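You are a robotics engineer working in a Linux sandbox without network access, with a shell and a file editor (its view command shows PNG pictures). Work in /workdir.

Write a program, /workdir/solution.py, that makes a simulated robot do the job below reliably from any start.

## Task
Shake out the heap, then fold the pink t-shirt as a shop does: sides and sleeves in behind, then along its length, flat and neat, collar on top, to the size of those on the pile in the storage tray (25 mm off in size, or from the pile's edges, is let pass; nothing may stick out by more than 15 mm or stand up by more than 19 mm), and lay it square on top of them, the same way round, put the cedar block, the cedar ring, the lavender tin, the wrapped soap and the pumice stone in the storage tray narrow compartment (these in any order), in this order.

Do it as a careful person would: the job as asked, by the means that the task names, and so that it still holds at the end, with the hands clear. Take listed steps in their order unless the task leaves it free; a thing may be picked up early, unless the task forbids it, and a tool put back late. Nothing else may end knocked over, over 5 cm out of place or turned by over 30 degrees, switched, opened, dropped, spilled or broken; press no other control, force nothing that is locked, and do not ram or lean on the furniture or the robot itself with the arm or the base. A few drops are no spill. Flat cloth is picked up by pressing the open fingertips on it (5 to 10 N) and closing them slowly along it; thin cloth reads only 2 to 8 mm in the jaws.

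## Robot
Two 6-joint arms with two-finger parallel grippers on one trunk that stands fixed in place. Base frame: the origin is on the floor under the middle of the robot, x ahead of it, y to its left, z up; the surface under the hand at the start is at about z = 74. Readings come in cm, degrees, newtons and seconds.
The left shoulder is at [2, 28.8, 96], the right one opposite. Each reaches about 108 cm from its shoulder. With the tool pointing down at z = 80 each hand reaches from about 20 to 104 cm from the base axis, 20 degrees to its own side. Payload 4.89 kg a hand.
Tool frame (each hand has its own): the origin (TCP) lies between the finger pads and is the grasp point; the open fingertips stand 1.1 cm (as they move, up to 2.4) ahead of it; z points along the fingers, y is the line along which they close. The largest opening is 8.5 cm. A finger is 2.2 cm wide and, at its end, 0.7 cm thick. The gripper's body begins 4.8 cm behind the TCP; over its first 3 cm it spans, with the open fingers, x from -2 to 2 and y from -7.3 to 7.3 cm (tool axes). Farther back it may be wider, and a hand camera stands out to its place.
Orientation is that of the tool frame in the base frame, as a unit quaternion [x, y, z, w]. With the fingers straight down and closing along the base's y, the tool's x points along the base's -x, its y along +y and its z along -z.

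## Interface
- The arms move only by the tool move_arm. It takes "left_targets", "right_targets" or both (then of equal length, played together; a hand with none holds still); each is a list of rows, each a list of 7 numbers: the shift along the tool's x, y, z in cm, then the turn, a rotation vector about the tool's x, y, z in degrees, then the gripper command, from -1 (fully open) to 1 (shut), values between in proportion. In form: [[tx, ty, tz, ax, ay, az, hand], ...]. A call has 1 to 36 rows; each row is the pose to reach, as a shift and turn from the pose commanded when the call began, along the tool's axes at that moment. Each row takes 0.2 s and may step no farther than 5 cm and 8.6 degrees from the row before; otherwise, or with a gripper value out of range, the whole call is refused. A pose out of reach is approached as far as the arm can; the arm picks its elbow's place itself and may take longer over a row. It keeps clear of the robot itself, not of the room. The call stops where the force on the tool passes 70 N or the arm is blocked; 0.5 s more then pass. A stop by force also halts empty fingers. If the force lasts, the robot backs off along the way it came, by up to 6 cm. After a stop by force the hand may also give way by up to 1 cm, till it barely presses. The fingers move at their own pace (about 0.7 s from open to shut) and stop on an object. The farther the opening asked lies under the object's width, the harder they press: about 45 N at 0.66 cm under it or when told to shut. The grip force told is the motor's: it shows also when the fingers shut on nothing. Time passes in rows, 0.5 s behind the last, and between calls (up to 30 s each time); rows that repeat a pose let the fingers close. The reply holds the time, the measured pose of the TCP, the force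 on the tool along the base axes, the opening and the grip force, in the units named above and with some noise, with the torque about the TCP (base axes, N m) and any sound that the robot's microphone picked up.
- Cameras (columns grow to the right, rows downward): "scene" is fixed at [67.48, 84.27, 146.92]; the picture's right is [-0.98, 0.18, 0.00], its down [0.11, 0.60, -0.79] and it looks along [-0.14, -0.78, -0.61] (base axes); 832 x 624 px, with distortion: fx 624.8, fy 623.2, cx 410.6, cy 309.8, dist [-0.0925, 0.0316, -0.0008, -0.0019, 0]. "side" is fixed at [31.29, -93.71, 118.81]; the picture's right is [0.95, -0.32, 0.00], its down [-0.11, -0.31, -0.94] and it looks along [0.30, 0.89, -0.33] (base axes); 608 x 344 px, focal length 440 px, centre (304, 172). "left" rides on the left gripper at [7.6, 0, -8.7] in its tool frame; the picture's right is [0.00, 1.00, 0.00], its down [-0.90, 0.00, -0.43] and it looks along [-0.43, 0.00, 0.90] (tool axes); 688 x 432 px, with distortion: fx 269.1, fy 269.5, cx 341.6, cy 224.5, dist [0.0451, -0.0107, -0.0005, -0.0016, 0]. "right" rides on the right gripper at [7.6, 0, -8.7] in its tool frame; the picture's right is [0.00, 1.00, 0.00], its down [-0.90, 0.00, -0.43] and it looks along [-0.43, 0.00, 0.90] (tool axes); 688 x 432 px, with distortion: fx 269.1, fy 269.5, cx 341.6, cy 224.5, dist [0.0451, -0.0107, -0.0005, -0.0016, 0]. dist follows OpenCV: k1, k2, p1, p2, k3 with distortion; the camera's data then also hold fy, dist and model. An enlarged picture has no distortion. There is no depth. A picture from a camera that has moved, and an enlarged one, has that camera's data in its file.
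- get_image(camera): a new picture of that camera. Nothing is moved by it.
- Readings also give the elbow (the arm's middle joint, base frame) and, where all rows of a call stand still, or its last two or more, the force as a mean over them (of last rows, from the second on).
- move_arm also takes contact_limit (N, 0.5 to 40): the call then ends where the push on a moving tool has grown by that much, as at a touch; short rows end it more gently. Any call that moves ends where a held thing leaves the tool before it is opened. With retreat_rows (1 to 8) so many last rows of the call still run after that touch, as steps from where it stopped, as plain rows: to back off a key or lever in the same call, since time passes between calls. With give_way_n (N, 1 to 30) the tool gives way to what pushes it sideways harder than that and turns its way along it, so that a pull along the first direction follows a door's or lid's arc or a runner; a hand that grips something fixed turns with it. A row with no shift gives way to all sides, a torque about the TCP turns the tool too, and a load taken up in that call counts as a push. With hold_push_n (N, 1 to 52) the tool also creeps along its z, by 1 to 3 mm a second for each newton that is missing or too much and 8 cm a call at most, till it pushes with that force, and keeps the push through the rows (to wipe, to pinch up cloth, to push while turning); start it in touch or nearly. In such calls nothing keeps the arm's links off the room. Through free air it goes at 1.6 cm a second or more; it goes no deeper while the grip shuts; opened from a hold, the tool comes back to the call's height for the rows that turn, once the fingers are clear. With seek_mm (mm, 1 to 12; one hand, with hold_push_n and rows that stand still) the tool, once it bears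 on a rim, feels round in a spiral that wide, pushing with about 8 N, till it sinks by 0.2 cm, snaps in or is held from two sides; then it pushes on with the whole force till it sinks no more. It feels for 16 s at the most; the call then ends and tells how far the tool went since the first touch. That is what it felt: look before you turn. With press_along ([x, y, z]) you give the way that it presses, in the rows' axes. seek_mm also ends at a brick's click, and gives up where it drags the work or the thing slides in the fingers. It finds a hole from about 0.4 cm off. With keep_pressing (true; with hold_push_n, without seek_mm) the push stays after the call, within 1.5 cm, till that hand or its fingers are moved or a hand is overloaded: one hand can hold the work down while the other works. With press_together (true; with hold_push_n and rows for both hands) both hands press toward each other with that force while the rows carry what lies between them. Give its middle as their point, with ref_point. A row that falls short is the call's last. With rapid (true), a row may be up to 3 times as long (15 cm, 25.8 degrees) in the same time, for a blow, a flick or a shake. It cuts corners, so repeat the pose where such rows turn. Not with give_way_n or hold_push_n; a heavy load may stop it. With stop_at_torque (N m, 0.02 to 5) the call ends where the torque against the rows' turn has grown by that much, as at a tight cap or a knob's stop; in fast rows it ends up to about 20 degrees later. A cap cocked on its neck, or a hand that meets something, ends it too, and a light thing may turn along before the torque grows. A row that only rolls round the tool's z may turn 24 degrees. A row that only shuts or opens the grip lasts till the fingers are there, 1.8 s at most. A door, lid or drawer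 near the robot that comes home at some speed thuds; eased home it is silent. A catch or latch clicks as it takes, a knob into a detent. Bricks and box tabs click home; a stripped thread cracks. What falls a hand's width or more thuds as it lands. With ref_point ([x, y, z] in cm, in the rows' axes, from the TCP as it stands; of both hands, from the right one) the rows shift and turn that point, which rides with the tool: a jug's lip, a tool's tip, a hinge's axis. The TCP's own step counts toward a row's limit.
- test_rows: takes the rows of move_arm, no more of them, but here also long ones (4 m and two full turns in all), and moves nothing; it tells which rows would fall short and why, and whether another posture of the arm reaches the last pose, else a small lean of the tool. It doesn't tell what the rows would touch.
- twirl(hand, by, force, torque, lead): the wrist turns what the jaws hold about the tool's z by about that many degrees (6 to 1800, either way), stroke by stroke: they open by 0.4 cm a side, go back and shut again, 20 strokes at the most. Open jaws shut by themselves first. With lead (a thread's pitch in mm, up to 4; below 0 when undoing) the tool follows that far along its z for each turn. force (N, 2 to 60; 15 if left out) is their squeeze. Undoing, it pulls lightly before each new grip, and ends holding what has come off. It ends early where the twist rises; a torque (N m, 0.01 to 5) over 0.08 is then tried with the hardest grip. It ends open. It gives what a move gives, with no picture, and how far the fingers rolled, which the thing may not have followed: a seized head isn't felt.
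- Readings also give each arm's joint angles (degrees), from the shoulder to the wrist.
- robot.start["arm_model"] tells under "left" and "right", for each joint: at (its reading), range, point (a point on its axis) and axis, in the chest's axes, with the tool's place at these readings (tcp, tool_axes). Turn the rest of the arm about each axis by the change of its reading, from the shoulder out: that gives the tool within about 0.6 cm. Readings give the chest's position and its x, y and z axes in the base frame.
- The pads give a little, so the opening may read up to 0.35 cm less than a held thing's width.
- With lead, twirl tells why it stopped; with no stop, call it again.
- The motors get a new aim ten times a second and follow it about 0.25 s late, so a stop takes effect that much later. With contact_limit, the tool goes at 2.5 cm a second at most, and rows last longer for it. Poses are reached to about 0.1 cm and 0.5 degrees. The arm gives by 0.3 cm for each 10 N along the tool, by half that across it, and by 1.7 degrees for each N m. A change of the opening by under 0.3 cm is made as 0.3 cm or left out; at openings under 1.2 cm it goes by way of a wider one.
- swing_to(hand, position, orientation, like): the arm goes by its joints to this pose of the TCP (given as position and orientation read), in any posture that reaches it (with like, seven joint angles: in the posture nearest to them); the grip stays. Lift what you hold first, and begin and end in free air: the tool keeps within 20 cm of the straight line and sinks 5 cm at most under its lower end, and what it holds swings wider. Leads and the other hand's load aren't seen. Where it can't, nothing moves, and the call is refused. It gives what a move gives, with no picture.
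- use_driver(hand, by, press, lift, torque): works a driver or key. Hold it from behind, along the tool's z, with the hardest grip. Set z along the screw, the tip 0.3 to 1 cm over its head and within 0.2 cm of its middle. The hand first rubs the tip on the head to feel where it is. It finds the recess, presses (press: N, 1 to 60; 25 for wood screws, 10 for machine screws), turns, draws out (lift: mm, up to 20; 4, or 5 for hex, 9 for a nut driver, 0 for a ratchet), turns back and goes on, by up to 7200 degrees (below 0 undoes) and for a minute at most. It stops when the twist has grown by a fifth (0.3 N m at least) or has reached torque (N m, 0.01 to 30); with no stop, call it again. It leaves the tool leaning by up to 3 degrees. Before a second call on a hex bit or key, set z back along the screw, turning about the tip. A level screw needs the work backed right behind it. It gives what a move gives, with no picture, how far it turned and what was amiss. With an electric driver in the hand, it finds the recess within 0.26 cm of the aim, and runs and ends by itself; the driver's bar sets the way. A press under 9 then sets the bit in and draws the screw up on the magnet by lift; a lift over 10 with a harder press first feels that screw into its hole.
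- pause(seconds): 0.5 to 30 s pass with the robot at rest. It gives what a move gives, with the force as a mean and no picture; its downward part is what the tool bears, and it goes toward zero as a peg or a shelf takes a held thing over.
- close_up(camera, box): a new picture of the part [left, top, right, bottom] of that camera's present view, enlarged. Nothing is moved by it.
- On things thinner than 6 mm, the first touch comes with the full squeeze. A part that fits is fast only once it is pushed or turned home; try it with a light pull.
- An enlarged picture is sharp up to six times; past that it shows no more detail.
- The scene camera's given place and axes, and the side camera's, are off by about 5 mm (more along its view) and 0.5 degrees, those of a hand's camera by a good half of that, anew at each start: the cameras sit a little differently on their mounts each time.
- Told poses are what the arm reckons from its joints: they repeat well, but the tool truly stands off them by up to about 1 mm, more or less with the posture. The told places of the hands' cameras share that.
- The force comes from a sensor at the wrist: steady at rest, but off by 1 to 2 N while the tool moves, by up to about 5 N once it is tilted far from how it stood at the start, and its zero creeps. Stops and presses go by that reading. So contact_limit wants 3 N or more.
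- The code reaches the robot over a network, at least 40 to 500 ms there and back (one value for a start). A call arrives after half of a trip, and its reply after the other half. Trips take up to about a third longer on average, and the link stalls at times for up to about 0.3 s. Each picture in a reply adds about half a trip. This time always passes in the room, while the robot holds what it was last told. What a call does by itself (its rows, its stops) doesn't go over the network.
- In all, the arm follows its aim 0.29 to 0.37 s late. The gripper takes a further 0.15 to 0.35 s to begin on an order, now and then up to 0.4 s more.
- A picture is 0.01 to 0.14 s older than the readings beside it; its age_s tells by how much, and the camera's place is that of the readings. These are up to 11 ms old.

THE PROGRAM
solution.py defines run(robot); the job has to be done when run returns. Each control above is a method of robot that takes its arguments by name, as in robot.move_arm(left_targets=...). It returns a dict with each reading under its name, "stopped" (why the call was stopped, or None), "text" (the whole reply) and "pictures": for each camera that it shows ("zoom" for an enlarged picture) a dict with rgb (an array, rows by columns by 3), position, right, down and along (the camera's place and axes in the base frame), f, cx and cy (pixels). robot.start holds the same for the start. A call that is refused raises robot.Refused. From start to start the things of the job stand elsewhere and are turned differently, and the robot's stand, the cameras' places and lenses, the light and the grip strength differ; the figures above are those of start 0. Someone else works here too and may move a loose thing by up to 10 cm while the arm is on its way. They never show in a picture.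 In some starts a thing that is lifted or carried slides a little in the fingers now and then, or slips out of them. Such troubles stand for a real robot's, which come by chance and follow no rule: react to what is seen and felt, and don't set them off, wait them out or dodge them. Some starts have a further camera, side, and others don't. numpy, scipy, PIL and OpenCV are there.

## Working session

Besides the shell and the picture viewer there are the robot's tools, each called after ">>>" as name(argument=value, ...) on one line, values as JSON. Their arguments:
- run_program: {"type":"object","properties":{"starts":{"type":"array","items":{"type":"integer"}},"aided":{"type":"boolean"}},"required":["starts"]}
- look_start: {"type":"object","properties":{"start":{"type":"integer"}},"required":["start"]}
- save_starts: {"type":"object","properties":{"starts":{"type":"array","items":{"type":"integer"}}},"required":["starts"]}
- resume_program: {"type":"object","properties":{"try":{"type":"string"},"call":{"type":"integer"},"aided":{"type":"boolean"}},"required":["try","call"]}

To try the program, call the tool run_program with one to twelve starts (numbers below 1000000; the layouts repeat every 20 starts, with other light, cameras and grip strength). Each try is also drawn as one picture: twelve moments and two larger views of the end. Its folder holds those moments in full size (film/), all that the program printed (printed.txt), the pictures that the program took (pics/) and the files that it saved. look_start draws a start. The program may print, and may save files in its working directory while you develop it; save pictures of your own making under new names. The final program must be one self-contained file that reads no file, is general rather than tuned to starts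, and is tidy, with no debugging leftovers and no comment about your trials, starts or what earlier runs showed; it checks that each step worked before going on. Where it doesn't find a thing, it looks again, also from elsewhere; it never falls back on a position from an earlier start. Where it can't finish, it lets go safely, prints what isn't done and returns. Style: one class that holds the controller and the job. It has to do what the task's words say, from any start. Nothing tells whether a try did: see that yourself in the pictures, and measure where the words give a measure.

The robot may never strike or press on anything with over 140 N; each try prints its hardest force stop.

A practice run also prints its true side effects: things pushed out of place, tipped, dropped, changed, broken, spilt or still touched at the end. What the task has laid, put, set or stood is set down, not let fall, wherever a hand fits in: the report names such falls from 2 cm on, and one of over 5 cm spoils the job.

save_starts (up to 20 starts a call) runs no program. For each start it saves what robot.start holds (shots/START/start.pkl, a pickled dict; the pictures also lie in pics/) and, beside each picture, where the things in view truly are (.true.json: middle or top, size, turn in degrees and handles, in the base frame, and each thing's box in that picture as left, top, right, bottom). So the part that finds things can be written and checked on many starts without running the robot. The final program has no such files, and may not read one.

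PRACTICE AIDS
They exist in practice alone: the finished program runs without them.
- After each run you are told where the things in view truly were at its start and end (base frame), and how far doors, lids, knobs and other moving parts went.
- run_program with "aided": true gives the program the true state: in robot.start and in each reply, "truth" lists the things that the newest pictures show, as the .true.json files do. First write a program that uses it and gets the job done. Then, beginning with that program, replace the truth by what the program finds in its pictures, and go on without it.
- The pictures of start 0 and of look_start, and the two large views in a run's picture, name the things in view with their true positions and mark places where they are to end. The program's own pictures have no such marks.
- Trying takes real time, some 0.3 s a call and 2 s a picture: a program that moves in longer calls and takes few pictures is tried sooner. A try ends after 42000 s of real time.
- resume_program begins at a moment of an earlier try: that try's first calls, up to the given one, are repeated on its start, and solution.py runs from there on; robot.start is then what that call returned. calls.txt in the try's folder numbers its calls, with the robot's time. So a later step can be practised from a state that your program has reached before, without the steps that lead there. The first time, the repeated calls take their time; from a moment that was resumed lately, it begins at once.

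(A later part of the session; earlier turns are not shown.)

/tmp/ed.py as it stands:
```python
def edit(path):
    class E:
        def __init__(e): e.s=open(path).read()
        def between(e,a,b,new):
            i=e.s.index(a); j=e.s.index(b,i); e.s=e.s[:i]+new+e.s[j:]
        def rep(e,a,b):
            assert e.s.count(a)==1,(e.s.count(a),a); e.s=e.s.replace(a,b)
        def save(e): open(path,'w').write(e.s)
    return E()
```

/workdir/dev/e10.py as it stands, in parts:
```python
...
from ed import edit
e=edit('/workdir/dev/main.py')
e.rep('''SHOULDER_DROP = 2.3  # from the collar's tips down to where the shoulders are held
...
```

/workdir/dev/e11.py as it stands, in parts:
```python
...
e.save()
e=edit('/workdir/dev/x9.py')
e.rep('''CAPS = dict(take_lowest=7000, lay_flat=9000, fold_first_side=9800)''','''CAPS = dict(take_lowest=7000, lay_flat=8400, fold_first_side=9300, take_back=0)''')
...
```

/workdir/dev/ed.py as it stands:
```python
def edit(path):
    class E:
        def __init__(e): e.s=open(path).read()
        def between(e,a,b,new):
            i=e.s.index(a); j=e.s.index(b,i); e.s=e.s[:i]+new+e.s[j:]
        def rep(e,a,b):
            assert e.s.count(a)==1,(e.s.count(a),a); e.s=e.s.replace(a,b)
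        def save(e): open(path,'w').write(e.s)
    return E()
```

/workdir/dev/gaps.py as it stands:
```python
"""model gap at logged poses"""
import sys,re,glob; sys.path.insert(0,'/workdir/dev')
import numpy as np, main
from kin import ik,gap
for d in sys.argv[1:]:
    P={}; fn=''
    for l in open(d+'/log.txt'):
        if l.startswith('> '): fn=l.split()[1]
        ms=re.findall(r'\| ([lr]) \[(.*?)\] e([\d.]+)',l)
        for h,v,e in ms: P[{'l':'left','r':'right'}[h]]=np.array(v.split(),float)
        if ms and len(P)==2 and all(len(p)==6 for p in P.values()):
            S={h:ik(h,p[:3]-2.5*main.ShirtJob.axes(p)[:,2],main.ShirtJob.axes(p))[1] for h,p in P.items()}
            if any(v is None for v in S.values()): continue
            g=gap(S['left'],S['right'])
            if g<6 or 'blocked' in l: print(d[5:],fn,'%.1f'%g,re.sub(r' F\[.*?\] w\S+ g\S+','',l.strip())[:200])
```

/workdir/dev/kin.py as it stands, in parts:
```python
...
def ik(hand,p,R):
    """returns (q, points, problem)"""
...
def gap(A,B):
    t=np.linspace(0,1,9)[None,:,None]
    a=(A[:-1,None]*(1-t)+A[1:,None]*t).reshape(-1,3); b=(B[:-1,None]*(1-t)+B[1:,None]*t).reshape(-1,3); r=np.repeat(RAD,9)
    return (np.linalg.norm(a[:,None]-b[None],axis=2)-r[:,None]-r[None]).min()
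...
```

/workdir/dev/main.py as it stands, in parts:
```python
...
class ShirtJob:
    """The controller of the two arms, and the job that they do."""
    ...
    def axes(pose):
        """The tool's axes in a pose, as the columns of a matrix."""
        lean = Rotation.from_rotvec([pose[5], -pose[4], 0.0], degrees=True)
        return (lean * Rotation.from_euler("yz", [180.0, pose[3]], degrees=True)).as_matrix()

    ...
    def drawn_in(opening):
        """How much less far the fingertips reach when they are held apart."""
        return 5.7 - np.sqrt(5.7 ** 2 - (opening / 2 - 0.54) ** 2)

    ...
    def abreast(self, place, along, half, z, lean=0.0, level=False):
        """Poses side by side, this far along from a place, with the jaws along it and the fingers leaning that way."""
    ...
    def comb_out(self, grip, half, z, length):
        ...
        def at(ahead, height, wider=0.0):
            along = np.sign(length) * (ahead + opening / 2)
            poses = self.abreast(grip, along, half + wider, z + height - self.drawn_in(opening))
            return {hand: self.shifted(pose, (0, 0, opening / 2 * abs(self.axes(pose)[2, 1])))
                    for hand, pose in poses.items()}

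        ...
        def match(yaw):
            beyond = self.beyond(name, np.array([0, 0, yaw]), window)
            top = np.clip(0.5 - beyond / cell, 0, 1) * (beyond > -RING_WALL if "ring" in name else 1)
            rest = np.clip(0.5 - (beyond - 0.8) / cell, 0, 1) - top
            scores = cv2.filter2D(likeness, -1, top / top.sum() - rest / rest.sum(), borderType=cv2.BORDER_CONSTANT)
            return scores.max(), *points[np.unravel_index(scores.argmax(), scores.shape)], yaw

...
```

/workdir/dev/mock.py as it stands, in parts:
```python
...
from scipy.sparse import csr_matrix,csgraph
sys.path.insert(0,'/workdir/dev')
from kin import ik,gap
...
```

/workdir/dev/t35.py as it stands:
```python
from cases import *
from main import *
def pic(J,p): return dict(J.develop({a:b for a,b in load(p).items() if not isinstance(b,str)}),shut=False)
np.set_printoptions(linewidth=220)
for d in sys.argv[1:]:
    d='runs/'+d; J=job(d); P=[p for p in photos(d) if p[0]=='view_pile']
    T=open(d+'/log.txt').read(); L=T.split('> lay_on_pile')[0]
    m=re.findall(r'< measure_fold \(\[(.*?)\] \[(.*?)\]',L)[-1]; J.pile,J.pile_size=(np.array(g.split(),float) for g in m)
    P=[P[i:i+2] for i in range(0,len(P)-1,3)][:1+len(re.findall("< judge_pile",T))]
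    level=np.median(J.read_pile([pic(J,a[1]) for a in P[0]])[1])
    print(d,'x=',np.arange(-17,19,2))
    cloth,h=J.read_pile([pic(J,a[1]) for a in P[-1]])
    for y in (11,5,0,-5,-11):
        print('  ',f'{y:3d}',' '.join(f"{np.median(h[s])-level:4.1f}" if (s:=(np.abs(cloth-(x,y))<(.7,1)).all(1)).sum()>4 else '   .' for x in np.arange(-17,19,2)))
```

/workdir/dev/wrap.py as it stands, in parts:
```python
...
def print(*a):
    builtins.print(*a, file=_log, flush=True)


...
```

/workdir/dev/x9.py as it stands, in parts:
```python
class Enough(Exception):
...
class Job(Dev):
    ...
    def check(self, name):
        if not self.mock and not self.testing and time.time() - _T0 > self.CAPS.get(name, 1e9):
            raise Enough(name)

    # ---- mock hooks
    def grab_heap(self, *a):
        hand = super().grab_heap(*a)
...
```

```bash
cd /workdir; export PYTHONPATH=$PYTHONPATH:dev; grep -B2 " #74 " /tmp/mock6/log.txt | cut -c1-200; grep -B2 " #69 " /tmp/mock1/log.txt | cut -c1-200;  grep -A3 "^> comb_out" /tmp/mock6/log.txt /tmp/mock16/log.txt| cut -c1-220 | head -12; python3 dev/gaps.py runs/024_start1021 runs/025_start1{67,69,71,62,76,78} runs/020_start1{45,50,52,54} | cut -c1-190 | head -30
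```

```text
   21s c159.1 #53 n6   | l [58.0 44.1 116.8 -90.0 0.0 -0.0] e0.0 F[0.0 0.0 0.0] w8.5 g0 | r [58.0 5.3 116.8 90.0 0.0 -0.0] e0.0 F[0.0 0.0 0.0] w8.5 g0 
   photo #73 left
   photo #74 right
--
> end_of ([51.8 22.6 85.4] <(18535, 2)> 1) 
< end_of ([53.9 40.8 85.4] 11.6) 
   29s c223.4 #74 n11   | l [65.1 34.9 92.0 -4.6 -12.0 0.0] e0.0 F[0.0 0.0 0.0] w8.5 g0 | r [42.0 36.7 92.0 -4.6 0.0 -0.0] e0.0 F[0.0 0.0 0.0] w8.5 g0 
        T ([30.9 22.2 74.3] [50.5 20.4 74.7] [47.0 24.4 74.3] [42.5 25.7 74.3] [44.8 35.7 71.8]) {'centre': [42.9, 17.1, 74.8], 'top_z': np.float64(78.3), 'lies_open': 0.12}
> comb_out ([40.1 23.4 90.1] 12.0 74.0 5.0) 
   25s c214.1 #69 n13   | l [52.1 28.9 89.7 0.1 -12.0 0.0] e0.0 F[0.0 0.0 0.0] w5.0 g0 | r [28.1 28.9 89.7 0.1 -0.0 -0.0] e0.0 F[0.0 0.0 0.0] w5.0 g0 
/tmp/mock6/log.txt:> comb_out ([50.9 24.8 90.0] 11.3 74.0 5.0) 
/tmp/mock6/log.txt-   28s c212.6 #68 n15   | l [62.2 30.3 89.6 0.0 -12.0 0.0] e0.0 F[0.0 0.0 0.0] w5.0 g0 | r [39.7 30.2 89.7 0.0 0.0 0.0] e0.0 F[0.0 0.0 0.0] w5.0 g0 
/tmp/mock6/log.txt-        T ([44.0 26.1 74.3] [61.0 11.2 74.3] [55.6 27.2 74.3] [48.9 32.7 74.3] [53.2 41.5 74.3]) {'centre': [52.2, 20.0, 74.8], 'top_z': np.float64(78.4), 'lies_open': 0.12}
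/tmp/mock6/log.txt-> view_cloth () 
--
/tmp/mock6/log.txt:> comb_out ([62.3 -39.0 174.1] 11.9 78.4 -8.2) 
/tmp/mock6/log.txt-   32s c248.0 #80 n16   | l [73.1 -28.1 94.6 84.1 16.5 -13.9] e0.0 F[0.0 0.0 0.0] w7.0 g0 | r [70.7 -51.8 93.6 84.1 -0.0 0.0] e0.0 F[0.0 0.0 0.0] w7.0 g0 
/tmp/mock6/log.txt-        T ([36.9 -10.4 74.3] [53.8 -5.4 74.3] [51.7 -53.9 79.7] [54.6 -27.4 78.6] [53.2 -37.6 78.6]) {'centre': [47.9, -29.4, 77.8], 'top_z': np.float64(82.8), 'lies_open': 0.12}
/tmp/mock6/log.txt-   level 78.0
--
/tmp/mock16/log.txt:> comb_out ([48.3 27.2 90.5] 11.1 74.0 5.0) 
/tmp/mock16/log.txt-   30s c213.9 #69 n13   | l [59.4 32.7 89.7 0.5 -12.0 0.0] e0.0 F[0.0 0.0 0.0] w5.0 g0 | r [37.1 32.6 89.7 0.5 0.0 0.0] e0.0 F[0.0 0.0 0.0] w5.0 g0 
024_start1021 view_pile 5.4 44s c16.7 #15 n8  stopped in row 8 (left hand): the arm was blocked (arm near the other  | l [48.0 21.3 116.1 -90.1 0.2 1.1] e11.1 | r [48.5 5.6 121.7 90.0 -0.1 0
024_start1021 let_go 5.5 46s c17.8 #16 n2   | l [48.0 21.6 116.1 -90.0 0.2 1.1] e0.3 | r [48.5 5.8 121.7 90.0 -0.2 0.1] e0.2
025_start167 pinch 4.3 6242s c323.8 #106 n11   | l [51.8 20.2 76.0 1.2 -11.4 -22.4] e0.1 | r [30.1 19.8 76.0 0.8 0.3 -22.4] e0.1
025_start169 pinch 5.2 6799s c343.0 #117 n11   | l [57.4 26.2 76.0 2.3 -11.1 -20.9] e0.0 | r [35.4 25.2 76.0 2.3 1.0 -21.2] e0.1
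025_start169 end_of 4.8 6896s c363.6 #133 n11   | l [56.0 34.0 92.0 4.3 -11.7 -0.1] e0.1 | r [36.0 32.6 92.2 4.1 -0.2 -0.0] e0.2
025_start169 pinch 5.8 6938s c366.8 #134 n7   | l [55.9 33.1 73.6 3.8 -11.9 -4.3] e0.2 | r [36.1 31.8 73.5 4.1 0.5 -4.1] e0.1
025_start169 pinch 5.7 7035s c370.3 #135 n13 {hold_push_n:9}  | l [56.3 29.4 74.6 4.3 -11.0 -10.8] e0.4 | r [36.4 28.0 74.6 3.9 0.9 -10.4] e0.5
025_start169 pinch 5.8 7092s c372.0 #136 n1   | l [56.2 29.3 74.7 4.4 -11.0 -11.0] e0.1 | r [36.4 27.9 74.6 3.8 1.2 -10.6] e0.1
025_start169 pat_fold 5.9 7612s c404.6 #152 n8   | l [42.8 -30.5 85.2 92.5 -2.0 -0.4] e0.2 | r [43.4 -48.6 85.4 92.3 0.1 -0.1] e0.1
025_start171 pinch 5.6 5829s c303.9 #108 n11   | l [53.6 21.9 76.0 1.3 -11.5 -20.0] e0.1 | r [32.7 21.4 76.1 0.9 0.4 -19.9] e0.1
025_start162 end_of 5.3 7030s c377.8 #134 n12   | l [59.5 33.3 92.1 3.8 -12.2 -0.1] e0.1 | r [38.2 31.8 91.9 3.8 -0.1 -0.3] e0.1
025_start176 pinch 5.2 5463s c272.7 #100 n11   | l [54.2 22.6 76.1 0.9 -12.0 -19.5] e0.1 | r [32.8 22.3 76.1 0.9 0.7 -19.3] e0.1
025_start178 pinch 5.6 6172s c299.4 #107 n11   | l [56.8 26.7 76.0 -0.1 -12.1 -20.2] e0.2 | r [35.4 26.8 76.0 -0.6 -0.3 -19.9] e0.1
025_start178 end_of 3.9 6284s c317.4 #123 n11   | l [57.2 33.4 92.0 -0.7 -11.9 0.2] e0.2 | r [35.7 33.6 92.0 -0.3 -0.1 0.0] e0.2
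020_start145 pinch 4.7 9303s c289.9 #106 n11   | l [55.0 21.9 76.0 0.0 -12.0 -21.7] e0.1 | r [32.6 21.9 76.0 0.0 0.1 -21.7] e0.1
020_start150 pinch 5.1 9344s c300.3 #107 n11   | l [54.7 21.8 76.1 -0.1 -12.1 -21.0] e0.1 | r [32.7 21.7 76.0 0.0 0.1 -21.3] e0.0
020_start152 pinch 5.7 8113s c266.1 #97 n11   | l [59.6 27.7 76.1 2.2 -11.2 -19.0] e0.1 | r [36.8 26.7 76.0 2.3 1.0 -19.6] e0.1
020_start152 end_of 5.7 8296s c284.4 #113 n12   | l [59.8 33.7 92.0 4.0 -11.8 0.0] e0.1 | r [37.4 31.9 91.6 4.4 0.0 -0.3] e0.6
```

```bash
cd /workdir; export PYTHONPATH=$PYTHONPATH:dev; cat > dev/t38.py <<'EOF'
import numpy as np, main
from kin import ik,gap
J=main.ShirtJob.__new__(main.ShirtJob)
def g(P):
    S={h:ik(h,p[:3]-2.5*J.axes(p)[:,2],J.axes(p))[1] for h,p in P.items()}
    return np.nan if any(v is None for v in S.values()) else gap(S['left'],S['right'])
for x,y,yaw,half in ((46.5,26.5,89.6,10.8),(46.4,25.7,92.3,11),(41,20,91,10.9),(43,21.7,91,10.5),(48.2,27.2,92,11.4),(39,23.4,90,11),(36,19,90,11)):
    grip=np.array([x,y,yaw]); out=[]
    for lean in (0,8):
        out.append([g(J.abreast(grip,a+2.5,half+w,74+h,lean)) for a,h,w in ((-1.5,2.8,0),(5,2.6,.4),(6,6,.4),(3,16,0))])
    print(grip,np.round(out,1).tolist(),'release',round(g(J.abreast(grip,0,half,76,-20)),1),'pick',round(g(J.abreast(grip,5,half-.4,92)),1))
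EOF
python3 dev/t38.py
```

```text
[46.5 26.5 89.6] [[7.4, 6.3, 5.8, 5.1], [7.5, 8.1, 7.4, 6.5]] release 5.7 pick 4.6
[46.4 25.7 92.3] [[7.8, 6.2, 5.6, 6.1], [8.0, 8.2, 7.4, 7.6]] release 5.4 pick 5.7
[41 20 91] [[7.8, 6.2, 5.4, 7.7], [8.1, 8.4, 7.7, 7.8]] release 4.8 pick 6.9
[43.  21.7 91. ] [[6.9, 6.6, 5.9, 6.8], [7.2, 7.7, 7.7, 6.9]] release 5.4 pick 6.1
[48.2 27.2 92. ] [[8.6, 6.3, 5.5, 5.6], [8.7, 8.1, 7.2, 7.0]] release 5.6 pick 5.1
[39.  23.4 90. ] [[7.1, 3.4, 2.7, 5.5], [8.1, 5.7, 4.9, 7.4]] release 2.2 pick 6.3
[36 19 90] [[7.8, 4.0, 3.4, 6.6], [8.4, 6.2, 5.5, 8.1]] release 3.0 pick 7.1
```

```bash
cd /workdir; export PYTHONPATH=$PYTHONPATH:dev; python3 - <<'EOF'
import re
for s in (169,171,176):
    t=c=0; out=[]
    for l in open(f'runs/025_start{s}/log.txt'):
        m=re.match(r'\s+(\d+)s c([\d.]+)',l)
        if m: t,c=m.groups()
        m=re.match(r'> (grab_heap|grab_tip|lay_diagonal|shake_by_shoulders|lay_flat|fold_first_side|fold_second_side|fold_hem|lay_on_pile|neaten|carry_thing|move_tub)',l)
        if m and not (out and m.group(1)=='carry_thing' and 'carry' in out[-1]): out.append(f"{m.group(1)[:11]} {t}/{float(c):.0f}")
    print(s,'; '.join(out),'END',t,c)
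EOF
python3 - <<'EOF'
import sys; sys.path.insert(0,'/workdir/dev')
from ed import edit
e=edit('/workdir/dev/main.py')
e.rep('''            along = np.sign(length) * (ahead + opening / 2)
            poses = self.abreast(grip, along, half + wider, z + height - self.drawn_in(opening))
''','''            along, lean = np.sign(length) * np.array([ahead + opening / 2, 8.0 * (ahead > 0)])
            poses = self.abreast(grip, along, half + wider, z + height - self.drawn_in(opening), lean)
''')
e.save()
EOF
```

```text
169 move_tub 25/10; grab_heap 78/37; lay_diagona 2116/121; grab_tip 2565/141; lay_diagona 3335/179; shake_by_sh 3730/199; lay_flat 4621/241; fold_first_ 5021/261; fold_second 5581/288; fold_hem 6218/319; lay_on_pile 6879/356; neaten 7587/391; carry_thing 7866/437; move_tub 8677/749 END 8743 776.9
171 move_tub 28/9; grab_heap 93/37; lay_diagona 1903/112; shake_by_sh 2312/131; lay_flat 3152/171; fold_first_ 3532/192; fold_first_ 4174/224; fold_second 4755/253; fold_hem 5337/284; lay_on_pile 5904/316; neaten 6722/350; carry_thing 7185/412; move_tub 7583/603 END 7633 630.5
176 move_tub 24/9; grab_heap 80/33; lay_diagona 1976/109; shake_by_sh 2356/128; lay_flat 3164/167; fold_first_ 3526/186; fold_second 4110/215; fold_hem 4979/253; lay_on_pile 5550/284; neaten 6536/317; carry_thing 6603/344; move_tub 7233/593 END 7280 618.7
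```

```bash
cd /workdir; export PYTHONPATH=$PYTHONPATH:dev; python3 - <<'EOF'
import sys; sys.path.insert(0,'/workdir/dev')
from ed import edit
e=edit('/workdir/dev/x9.py')
e.rep('''            raise Enough(name)
''','''            raise Enough(name)
        if not self.mock and self.readings["clock"] > dict(grab_tip=185, grab_heap=185, fold_first_side=335).get(name, 1e9):
            raise Enough(name)
''')
e.save()
EOF
awk 'length>120{print FILENAME": "FNR}' dev/main.py; cp dev/main.py dev/main_v12.py; cat dev/main.py dev/wrap.py dev/x9.py > solution.py; (python3 dev/mock.py 1 > /tmp/m7.txt 2>&1 &  python3 dev/mock.py 19 > /tmp/m12.txt 2>&1; wait); tail -n 15 /tmp/m7.txt /tmp/m12.txt | cut -c1-200
```

```text
==> /tmp/m7.txt <==
good True 330
clock 463 real 106
time 463.39999999999935

==> /tmp/m12.txt <==
good True 328
clock 460 real 104
time 460.39999999999924
```

>>> run_program(starts=[181,183,186,193,197,199])

```text
start 181: the program ran to its end; ended at 682 s after 265 calls; force stops 0; side effects: none; picture: runs/026_start181/film.png
truly, at the start (base frame, cm): pink t-shirt middle [42.7, 12.8, 78.4], its own corners (two of the hem, then the upper outer ends) [[33.3, 12.0, 74.3], [43.7, 14.6, 74.2], [34.6, 0.2, 75.2], [35.8, 18.7, 74.1]], the middle of its top edge [53.6, 9.6, 74.4], 12% lying open; cedar block middle [77.1, -22.9, 75.9], turned -94.0 degrees; storage tray narrow compartment top [45.6, -16.1, 74.5], turned -96.0 degrees; cedar ring middle [81.8, -38.7, 75.7], turned -102.0 degrees; lavender tin middle [83.1, -28.8, 76.0], turned -102.0 degrees; wrapped soap middle [75.7, -32.8, 75.9], turned -94.0 degrees; pumice stone middle [74.4, -42.7, 76.2], turned -94.0 degrees; folded pink t-shirt middle [43.2, -37.3, 77.4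], turned -96.0 degrees; folded pink t-shirt middle [43.9, -37.8, 75.4], turned -97.0 degrees; storage tray middle [43.7, -33.0, 75.5], turned -96.0 degrees; clothes tub middle [61.7, 39.1, 78.5], turned -112.0 degrees
truly, at the end (base frame, cm): pink t-shirt middle [41.8, -35.8, 79.7], its own corners (two of the hem, then the upper outer ends) [[54.9, -31.5, 79.6], [54.0, -43.1, 78.8], [47.0, -28.1, 79.8], [43.2, -38.7, 78.9]], the middle of its top edge [58.4, -34.3, 78.6], 27% lying open; cedar block middle [30.8, -14.3, 75.6], turned -6.0 degrees; storage tray narrow compartment top [45.6, -16.1, 74.5], turned -96.0 degrees; cedar ring middle [54.9, -17.3, 75.4], turned -107.0 degrees; lavender tin middle [61.2, -18.0, 75.7], turned -107.0 degrees; wrapped soap middle [39.4, -15.1, 75.6], turned -6.0 degrees; pumice stone middle [47.7, -16.1, 75.9], turned -6.0 degrees
good True 416
clock 682 real 8168

start 183: the program ran to its end; ended at 567 s after 229 calls; force stops 0; side effects: none; picture: runs/026_start183/film.png
truly, at the start (base frame, cm): pink t-shirt middle [52.7, 12.7, 78.4], its own corners (two of the hem, then the upper outer ends) [[43.3, 12.0, 74.3], [53.7, 14.6, 74.2], [44.6, 0.2, 75.2], [45.8, 18.7, 74.1]], the middle of its top edge [63.6, 9.6, 74.4], 12% lying open; cedar block middle [79.1, -21.0, 75.9], turned -86.0 degrees; storage tray narrow compartment top [52.1, -18.2, 74.5], turned -88.0 degrees; cedar ring middle [85.9, -36.0, 75.7], turned -94.0 degrees; lavender tin middle [85.9, -26.0, 76.0], turned -94.0 degrees; wrapped soap middle [79.1, -31.0, 75.9], turned -86.0 degrees; pumice stone middle [79.1, -41.0, 76.2], turned -86.0 degrees; folded pink t-shirt middle [52.6, -39.5, 77.4], turned -88.0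 degrees; folded pink t-shirt middle [53.3, -39.0, 75.4], turned -89.0 degrees; storage tray middle [52.5, -35.2, 75.5], turned -88.0 degrees; small board middle [82.5, -31.0, 74.4], turned -90.0 degrees
truly, at the end (base frame, cm): pink t-shirt middle [51.2, -39.5, 79.7], its own corners (two of the hem, then the upper outer ends) [[63.5, -34.2, 79.3], [64.4, -43.1, 79.0], [55.9, -32.4, 80.4], [56.2, -40.9, 78.9]], the middle of its top edge [68.7, -40.0, 78.6], 27% lying open; cedar block middle [37.2, -18.7, 75.6], turned 1.0 degrees; storage tray narrow compartment top [52.1, -18.2, 74.5], turned -88.0 degrees; cedar ring middle [60.8, -18.1, 75.4], turned -89.0 degrees; lavender tin middle [67.3, -18.0, 75.7], turned -92.0 degrees; wrapped soap middle [45.6, -18.5, 75.6], turned 2.0 degrees; pumice stone middle [53.9, -18.3, 75.9], turned 2.0 degrees; folded pink t-shirt middle [52.6, -39.5, 77.4], turned -88.0 degrees
good True 326
clock 567 real 6709

start 186: the program ran to its end; ended at 641 s after 262 calls; force stops 0; side effects: none; picture: runs/026_start186/film.png
truly, at the start (base frame, cm): pink t-shirt middle [54.3, 8.2, 78.4], its own corners (two of the hem, then the upper outer ends) [[63.7, 9.0, 74.3], [53.3, 6.4, 74.2], [62.4, 20.8, 75.2], [61.2, 2.3, 74.1]], the middle of its top edge [43.4, 11.4, 74.4], 12% lying open; cedar block middle [83.6, -21.7, 75.9], turned -70.0 degrees; storage tray narrow compartment top [56.1, -17.2, 74.5], turned -96.0 degrees; cedar ring middle [94.3, -34.2, 75.7], turned -78.0 degrees; lavender tin middle [91.5, -24.6, 76.0], turned -78.0 degrees; wrapped soap middle [86.4, -31.3, 75.9], turned -70.0 degrees; pumice stone middle [89.2, -40.9, 76.2], turned -70.0 degrees; folded pink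 t-shirt middle [53.7, -38.4, 77.4], turned -96.0 degrees; folded pink t-shirt middle [54.4, -38.9, 75.4], turned -97.0 degrees; storage tray middle [54.2, -34.1, 75.5], turned -96.0 degrees; small board middle [89.6, -30.4, 74.4], turned -74.0 degrees
truly, at the end (base frame, cm): pink t-shirt middle [52.4, -38.2, 79.7], its own corners (two of the hem, then the upper outer ends) [[64.9, -33.5, 79.7], [64.5, -44.5, 78.8], [57.8, -32.1, 79.8], [54.5, -42.5, 80.0]], the middle of its top edge [69.4, -39.9, 78.7], 27% lying open; cedar block middle [41.2, -15.7, 75.6], turned -6.0 degrees; storage tray narrow compartment top [56.1, -17.2, 74.5], turned -96.0 degrees; cedar ring middle [65.0, -18.3, 75.4], turned -84.0 degrees; lavender tin middle [71.3, -19.0, 75.7], turned -84.0 degrees; wrapped soap middle [49.7, -16.7, 75.6], turned -6.0 degrees; pumice stone middle [57.9, -17.7, 75.9], turned -9.0 degrees
good True 404
clock 641 real 8279

start 193: the program ran to its end; ended at 574 s after 227 calls; force stops 0; side effects: none; picture: runs/026_start193/film.png
truly, at the start (base frame, cm): pink t-shirt middle [47.7, 2.8, 78.4], its own corners (two of the hem, then the upper outer ends) [[38.3, 2.0, 74.3], [48.7, 4.6, 74.2], [39.6, -9.8, 75.2], [40.8, 8.7, 74.1]], the middle of its top edge [58.6, -0.4, 74.4], 12% lying open; cedar block middle [74.1, -31.0, 75.9], turned -86.0 degrees; storage tray narrow compartment top [46.1, -27.6, 74.5], turned -86.0 degrees; cedar ring middle [80.9, -46.0, 75.7], turned -94.0 degrees; lavender tin middle [80.9, -36.0, 76.0], turned -94.0 degrees; wrapped soap middle [74.1, -41.0, 75.9], turned -86.0 degrees; pumice stone middle [74.1, -51.0, 76.2], turned -86.0 degrees; folded pink t-shirt middle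 [47.4, -48.9, 77.4], turned -86.0 degrees; folded pink t-shirt middle [48.0, -48.2, 75.4], turned -87.0 degrees; storage tray middle [47.2, -44.6, 75.5], turned -86.0 degrees; small board middle [77.5, -41.0, 74.4], turned -90.0 degrees; clothes tub middle [72.6, 33.1, 78.5], turned -82.0 degrees; blue scarf middle [66.9, -77.9, 76.7], its own corners [[73.5, -70.9, 74.4], [57.9, -71.7, 74.4], [58.3, -82.6, 74.4], [76.6, -85.4, 74.6]], 28% lying open; shallow tub middle [66.5, -78.1, 76.5], turned -90.0 degrees
truly, at the end (base frame, cm): pink t-shirt middle [45.9, -48.2, 79.8], its own corners (two of the hem, then the upper outer ends) [[58.3, -42.3, 78.9], [57.6, -50.5, 78.7], [50.2, -41.2, 79.8], [51.9, -49.3, 78.9]], the middle of its top edge [63.4, -45.6, 78.6], 27% lying open; cedar block middle [31.1, -28.9, 75.6], turned 4.0 degrees; storage tray narrow compartment top [46.1, -27.6, 74.5], turned -86.0 degrees; cedar ring middle [54.1, -27.3, 75.4], turned -90.0 degrees; lavender tin middle [60.5, -26.9, 75.7], turned -91.0 degrees; wrapped soap middle [39.0, -28.5, 75.6], turned 4.0 degrees; pumice stone middle [47.0, -27.9, 75.9], turned 4.0 degrees; folded pink t-shirt middle [47.4, -48.9, 77.4], turned -86.0 degrees
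good True 331
clock 574 real 7086

start 197: the program ran to its end; ended at 711 s after 272 calls; force stops 0; side effects: none; picture: runs/026_start197/film.png
truly, at the start (base frame, cm): pink t-shirt middle [47.7, 7.8, 78.4], its own corners (two of the hem, then the upper outer ends) [[38.3, 7.0, 74.3], [48.7, 9.6, 74.2], [39.6, -4.8, 75.2], [40.8, 13.7, 74.1]], the middle of its top edge [58.6, 4.6, 74.4], 12% lying open; cedar block middle [82.8, -29.7, 75.9], turned -113.0 degrees; storage tray narrow compartment top [46.3, -23.8, 74.5], turned -88.0 degrees; cedar ring middle [82.1, -46.2, 75.7], turned -121.0 degrees; lavender tin middle [86.6, -37.3, 76.0], turned -121.0 degrees; wrapped soap middle [78.3, -38.6, 75.9], turned -113.0 degrees; pumice stone middle [73.7, -47.5, 76.2], turned -113.0 degrees; folded pink t-shirt middle [47.0, -45.1, 77.4], turned -87.0 degrees; storage tray middle [46.9, -40.8, 75.5], turned -88.0 degrees; folded pink t-shirt middle [47.6, -44.6, 75.4], turned -89.0 degrees; small board middle [81.3, -40.2, 74.4], turned -117.0 degrees; clothes tub middle [67.8, 36.0, 78.5], turned -115.0 degrees
truly, at the end (base frame, cm): pink t-shirt middle [45.8, -45.7, 79.5], its own corners (two of the hem, then the upper outer ends) [[57.1, -40.9, 79.2], [58.0, -49.1, 79.0], [51.0, -38.9, 79.8], [52.0, -49.5, 78.9]], the middle of its top edge [64.5, -44.9, 78.6], 27% lying open; cedar block middle [31.3, -25.2, 75.6], turned 3.0 degrees; storage tray narrow compartment top [46.3, -23.8, 74.5], turned -88.0 degrees; cedar ring middle [47.3, -24.3, 75.4], turned -50.0 degrees; lavender tin middle [53.8, -23.9, 75.7], turned -119.0 degrees; wrapped soap middle [39.9, -24.8, 75.6], turned 3.0 degrees; pumice stone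 middle [61.2, -24.1, 75.9], turned 2.0 degrees; folded pink t-shirt middle [47.0, -45.1, 77.4], turned -87.0 degrees
good True 422
clock 710 real 8244

start 199: the program ran to its end; ended at 690 s after 263 calls; force stops 0; side effects: none; picture: runs/026_start199/film.png
truly, at the start (base frame, cm): pink t-shirt middle [49.3, -6.8, 78.4], its own corners (two of the hem, then the upper outer ends) [[58.7, -6.0, 74.3], [48.3, -8.6, 74.2], [57.4, 5.8, 75.2], [56.2, -12.7, 74.1]], the middle of its top edge [38.4, -3.6, 74.4], 12% lying open; cedar block middle [74.1, -36.0, 75.9], turned -86.0 degrees; storage tray narrow compartment top [46.3, -30.5, 74.5], turned -89.0 degrees; cedar ring middle [80.9, -51.0, 75.7], turned -94.0 degrees; lavender tin middle [80.9, -41.0, 76.0], turned -94.0 degrees; wrapped soap middle [74.1, -46.0, 75.9], turned -86.0 degrees; pumice stone middle [74.1, -56.0, 76.2], turned -86.0 degrees; folded pink t-shirt middle [46.7, -51.8, 77.4], turned -88.0 degrees; folded pink t-shirt middle [47.4, -51.4, 75.4], turned -89.0 degrees; storage tray middle [46.7, -47.5, 75.5], turned -89.0 degrees; clothes tub middle [61.8, 23.3, 78.5], turned -100.0 degrees; small board middle [77.5, -46.0, 74.4], turned -90.0 degrees
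truly, at the end (base frame, cm): pink t-shirt middle [45.1, -51.0, 79.6], its own corners (two of the hem, then the upper outer ends) [[58.3, -43.5, 79.5], [56.5, -57.1, 79.6], [50.1, -44.7, 80.5], [47.5, -54.2, 78.9]], the middle of its top edge [62.3, -51.4, 78.6], 27% lying open; cedar block middle [31.3, -30.3, 75.6], turned 1.0 degrees; storage tray narrow compartment top [46.3, -30.5, 74.5], turned -89.0 degrees; cedar ring middle [54.2, -30.2, 75.4], turned -89.0 degrees; lavender tin middle [60.7, -30.2, 75.7], turned -94.0 degrees; wrapped soap middle [39.0, -30.4, 75.6], turned -178.0 degrees; pumice stone middle [47.2, -30.2, 75.9], turned 1.0 degrees; folded pink t-shirt middle [46.7, -51.8, 77.4], turned -88.0 degrees
good False 443
capped take_back
clock 690 real 9235
```

```bash
cd /workdir; export PYTHONPATH=$PYTHONPATH:dev; for s in 181 183 186 193 197 199; do echo == $s; grep -E "^< (judge_pile)|level|^> (draw_sh|pat_|skim|lay_on|grab_tip|fold_first)|^folding|^putting|^moving|^stopped|not done|job is" runs/026_start$s/log.txt | sed 's/<([0-9, ]*)>//g; s/spots.*//; s/^< judge_pile//; s/^> pat_hump.*/ph/; s/^> fold_first.*/ffs/; s/^> grab_tip.*/tip/' | cut -c1-110 | awk '{printf "%s ;; ", $0} END{print ""}' | cut -c1-1500; done; python3 dev/t35.py 026_start{181,183,186,193,197,199};  python3 dev/t34.py 026_start{181,183,186,193,197,199}
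```

```text
== 181
ffs ;; > lay_on_pile ([38.1 16.4 95.2] [37.9 27.8]  )  ;;    level 77.5 ;;  {shorts:{left:-1.1 right:2.4} askew:1.7 collar:2.2 hump:1.8  ;; > draw_shoulders ({left:-1.1 right:2.4})  ;;  {shorts:{left:-0.346 right:2.2} askew:1.7 collar:2.2 hump:1.5  ;; > draw_shoulders ({left:-0.346 right:2.2})  ;;  {shorts:{left:-0.096 right:2.7} askew:1.7 collar:2.2 hump:1.5  ;; > draw_shoulders ({left:-0.096 right:2.7})  ;;  {shorts:{left:-0.346 right:2.4} askew:1.7 collar:2.2 hump:1.2  ;; > pat_fold ()  ;;  {shorts:{left:-0.846 right:2.4} askew:1.7 collar:2.5 hump:1.2  ;; the job is done ;; 
== 183
ffs ;; > lay_on_pile ([49.6 21.0 89.9] [38.0 28.1]  )  ;;    level 77.5 ;;  {shorts:{left:-0.281 right:0.469} askew:1.8 collar:2.0 hump:1.5  ;; > pat_fold ()  ;;  {shorts:{left:-0.281 right:0.719} askew:2.0 collar:1.8 hump:1.2  ;; the job is done ;; 
== 186
ffs ;; ffs ;; > lay_on_pile ([48.8 21.2 90.9] [37.7 28.5]  )  ;;    level 77.5 ;;  {shorts:{left:1.9 right:0.441} askew:1.7 collar:3.6 hump:2.5  ;; > skim_collar ()  ;; > draw_shoulders ({left:1.9 right:0.441})  ;;  {shorts:{left:3.7 right:0.191} askew:1.7 collar:2.8 hump:2.8  ;; > skim_collar ()  ;; > draw_shoulders ({left:3.7 right:0.191})  ;;  {shorts:{left:-0.559 right:-0.309} askew:3.2 collar:2.8 hump:2.8  ;; > pat_fold ()  ;;  {shorts:{left:-0.559 right:-0.309} askew:2.7 collar:2.5 hump:1.2  ;; the job is done ;; 
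== 193
ffs ;; > lay_on_pile ([45.0 15.3 89.4] [38.4 28.5]  )  ;;    level 77.5 ;;  {shorts:{left:0.619 right:-0.131} askew:1.9 collar:1.5 hump:2.0  ;; > pat_fold ()  ;;  {shorts:{left:0.369 right:0.619} askew:1.9 collar:1.8 hump:1.2  ;; the job is done ;; 
== 197
ffs ;; > lay_on_pile ([45.4 16.3 91.3] [38.8 28.2]  )  ;;    level 78.0 ;;  {shorts:{left:1.6 right:-1.1} askew:1.9 collar:3.0 hump:2.5  ;; > skim_collar ()  ;; > draw_shoulders ({left:1.6 right:-1.1})  ;;  {shorts:{left:-1.6 right:-0.642} askew:1.9 collar:2.0 hump:2.8  ;; > pat_fold ()  ;;  {shorts:{left:-1.6 right:-0.642} askew:1.9 collar:1.5 hump:1.5  ;; ph ;; ph ;; ph ;; ph ;;  {shorts:{left:-1.6 right:-0.642} askew:1.9 collar:1.5 hump:1.2  ;; putting the pumice stone away: it has been moved ;; the job is done ;; 
== 199
ffs ;; ffs ;; > lay_on_pile ([43.5 16.2 89.3] [38.1 28.2]  )  ;;    level 78.0 ;;  {shorts:{left:-0.182 right:5.8} askew:2.4 collar:1.5 hump:2.5  ;; > draw_shoulders ({left:-0.182 right:5.8})  ;;  {shorts:{left:0.318 right:-0.182} askew:1.9 collar:1.8 hump:2.8  ;; > pat_fold ()  ;;  {shorts:{left:0.318 right:0.068} askew:1.9 collar:1.8 hump:1.5  ;; ph ;;  {shorts:{left:0.318 right:-0.682} askew:3.4 collar:1.8 hump:1.2  ;; folding the shirt: it does not lie neatly on the pile ;; not done: the t-shirt does not lie neatly on the pile ;; 
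runs/026_start181 x= [-17 -15 -13 -11  -9  -7  -5  -3  -1   1   3   5   7   9  11  13  15  17]
    11  1.5  2.8  3.5  3.5  3.5  3.0  3.0  3.0  3.0  2.8  2.2  2.8  3.0  3.0  2.8  1.8  1.2  0.8
     5  0.8  2.0  3.8  3.8  3.2  2.8  3.2  3.2  3.0  2.5  2.5  2.5  3.5  3.5  3.0    .    .    .
     0  0.5  2.0  3.0  3.8  3.0  2.8  2.5  2.5  3.2  4.0  3.5  3.5  2.8  2.5  2.0  1.6  1.0  0.5
    -5  0.0  2.2  3.5  3.5  3.5  3.5  3.5  3.2  3.2  2.8  2.5  2.5  2.5  2.8  2.8  2.8  2.2  0.8
   -11  0.4  2.0  3.0  3.2  3.0  2.8  2.5  2.5  2.8  2.6  3.0  2.8  2.5  2.2  2.0  1.8    .    .
runs/026_start183 x= [-17 -15 -13 -11  -9  -7  -5  -3  -1   1   3   5   7   9  11  13  15  17]
    11    .  1.8  2.8  3.0  3.2  3.0  2.8  2.8  2.8  2.5  2.8  2.5  2.2  2.8  2.0  1.8  1.8 -1.6
     5  0.9  1.8  3.0  3.2  3.8  3.2  2.8  2.8  2.5  3.0  3.5  3.2  3.0  3.0  3.0  1.8  1.0  0.8
     0  0.5  1.8  2.2  2.2  3.0  3.8  4.0  3.5  3.2  3.0  3.5  3.2  3.0  2.8  1.8  1.0  0.8    .
    -5  0.5  1.8  3.0  3.0  3.0  3.2  3.0  3.0  2.5  2.8  2.8  2.8  3.0  3.2  3.0  1.8  1.2    .
   -11  0.6  1.8  3.0  3.0  3.2  3.0  2.8  2.8  2.5  2.2  2.2  2.5  2.5  2.5  2.8  2.5  1.5 -3.5
runs/026_start186 x= [-17 -15 -13 -11  -9  -7  -5  -3  -1   1   3   5   7   9  11  13  15  17]
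    11    .  1.5  3.8  4.2  4.0  3.2  3.8  3.8  3.5  3.2  2.8  2.8  2.8  2.8  2.5  2.2  2.0  1.2
     5    .  1.5  3.2  3.5  3.5  3.2  3.5  3.5  3.0  3.0  2.5  2.2  2.2  2.8  2.8  2.2  1.8  1.5
     0    .  2.0  2.8  2.8  3.5  3.8  3.0  2.5  2.5  2.8  3.0  3.2  3.0  2.5  2.5    .    .    .
    -5 -0.1  1.8  3.2  3.5  3.5  3.2  2.8  2.8  3.2  3.2  3.0  2.5  2.5  2.8  2.8  2.0    .    .
   -11  1.0  2.0  2.8  2.8  3.0  3.0  2.8  2.5  2.8  2.8  2.5  2.2  2.5  2.5  2.5  2.2  1.5  0.5
runs/026_start193 x= [-17 -15 -13 -11  -9  -7  -5  -3  -1   1   3   5   7   9  11  13  15  17]
    11 -3.5  3.8  4.0  3.8  3.0  3.0  3.2  3.0  3.2  3.2  3.2  3.2  3.2  3.5  3.2  3.0  3.8 -3.5
     5  1.5  2.5  4.2  4.0  3.0  3.5  3.8  3.2  3.0  2.5  3.0  3.5  3.2  3.5  2.5    .  1.0    .
     0  1.8  2.5  2.8  2.8  2.8  3.0  3.2  3.2  3.5  4.0  4.5  4.5  4.0  3.2  2.2  1.5  1.2  1.0
    -5  1.2  2.2  3.5  4.0  4.2  4.5  4.5  4.5  3.8  3.5  3.0  2.8  2.8  2.5  2.2  1.8  1.5  1.2
   -11  0.5  1.8  3.2  3.5  3.5  3.8  3.5  3.2  3.2  3.0  2.8  2.8  2.8  2.5  2.2  2.0  1.0    .
runs/026_start197 x= [-17 -15 -13 -11  -9  -7  -5  -3  -1   1   3   5   7   9  11  13  15  17]
    11  0.5  2.0  4.0  4.2  4.0  3.8  3.8  3.8  3.0  2.8  2.8  3.2  3.2  3.0  3.0  2.8  2.5  1.8
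     5  0.2  2.0  3.5  3.5  3.5  3.0  2.5  2.5  3.0  3.2  2.8  2.8  2.8  2.5  2.0  1.8  1.5  1.0
     0  0.0  1.2  2.2  2.2  2.8  2.8  3.0  2.8  2.8  2.5  2.2  2.5  2.5  2.2  1.8  1.2  0.8  0.5
    -5 -0.5  1.5  3.0  3.0  3.2  3.0  2.8  2.8  2.8  3.2  3.2  3.0  3.0  3.0  3.0  2.0  1.5  1.0
   -11  0.8  2.0  3.8  3.8  3.8  3.5  3.2  3.2  3.2  3.8  2.8  3.2  3.5  3.2  3.5  3.0  2.0  0.5
runs/026_start199 x= [-17 -15 -13 -11  -9  -7  -5  -3  -1   1   3   5   7   9  11  13  15  17]
    11 -0.2  2.0  4.2  4.0  4.0  3.8  3.5  3.2  3.2  3.2  3.2  3.2  3.0  3.0  2.8  2.5  2.0    .
     5  0.0  1.5  3.0  3.5  3.5  3.2  2.8  2.5  2.8  3.2  3.2  3.0  2.8  2.2  3.0  1.8  1.2    .
     0    .  1.2  2.2  3.0  3.5  2.5  2.5  2.8  2.5  2.8  2.8  2.8  2.5  2.2  2.0  1.5  0.2    .
    -5    .  1.5  3.0  3.2  3.0  3.2  2.8  2.8  2.5  2.8  2.8  2.8  2.8  2.5  2.2  1.8  2.0    .
   -11    .  1.8  2.2  2.2  2.2  2.5  2.5  2.5  2.8  2.5  2.8  3.0  3.0  3.0  2.5  2.5  1.8  0.0
```

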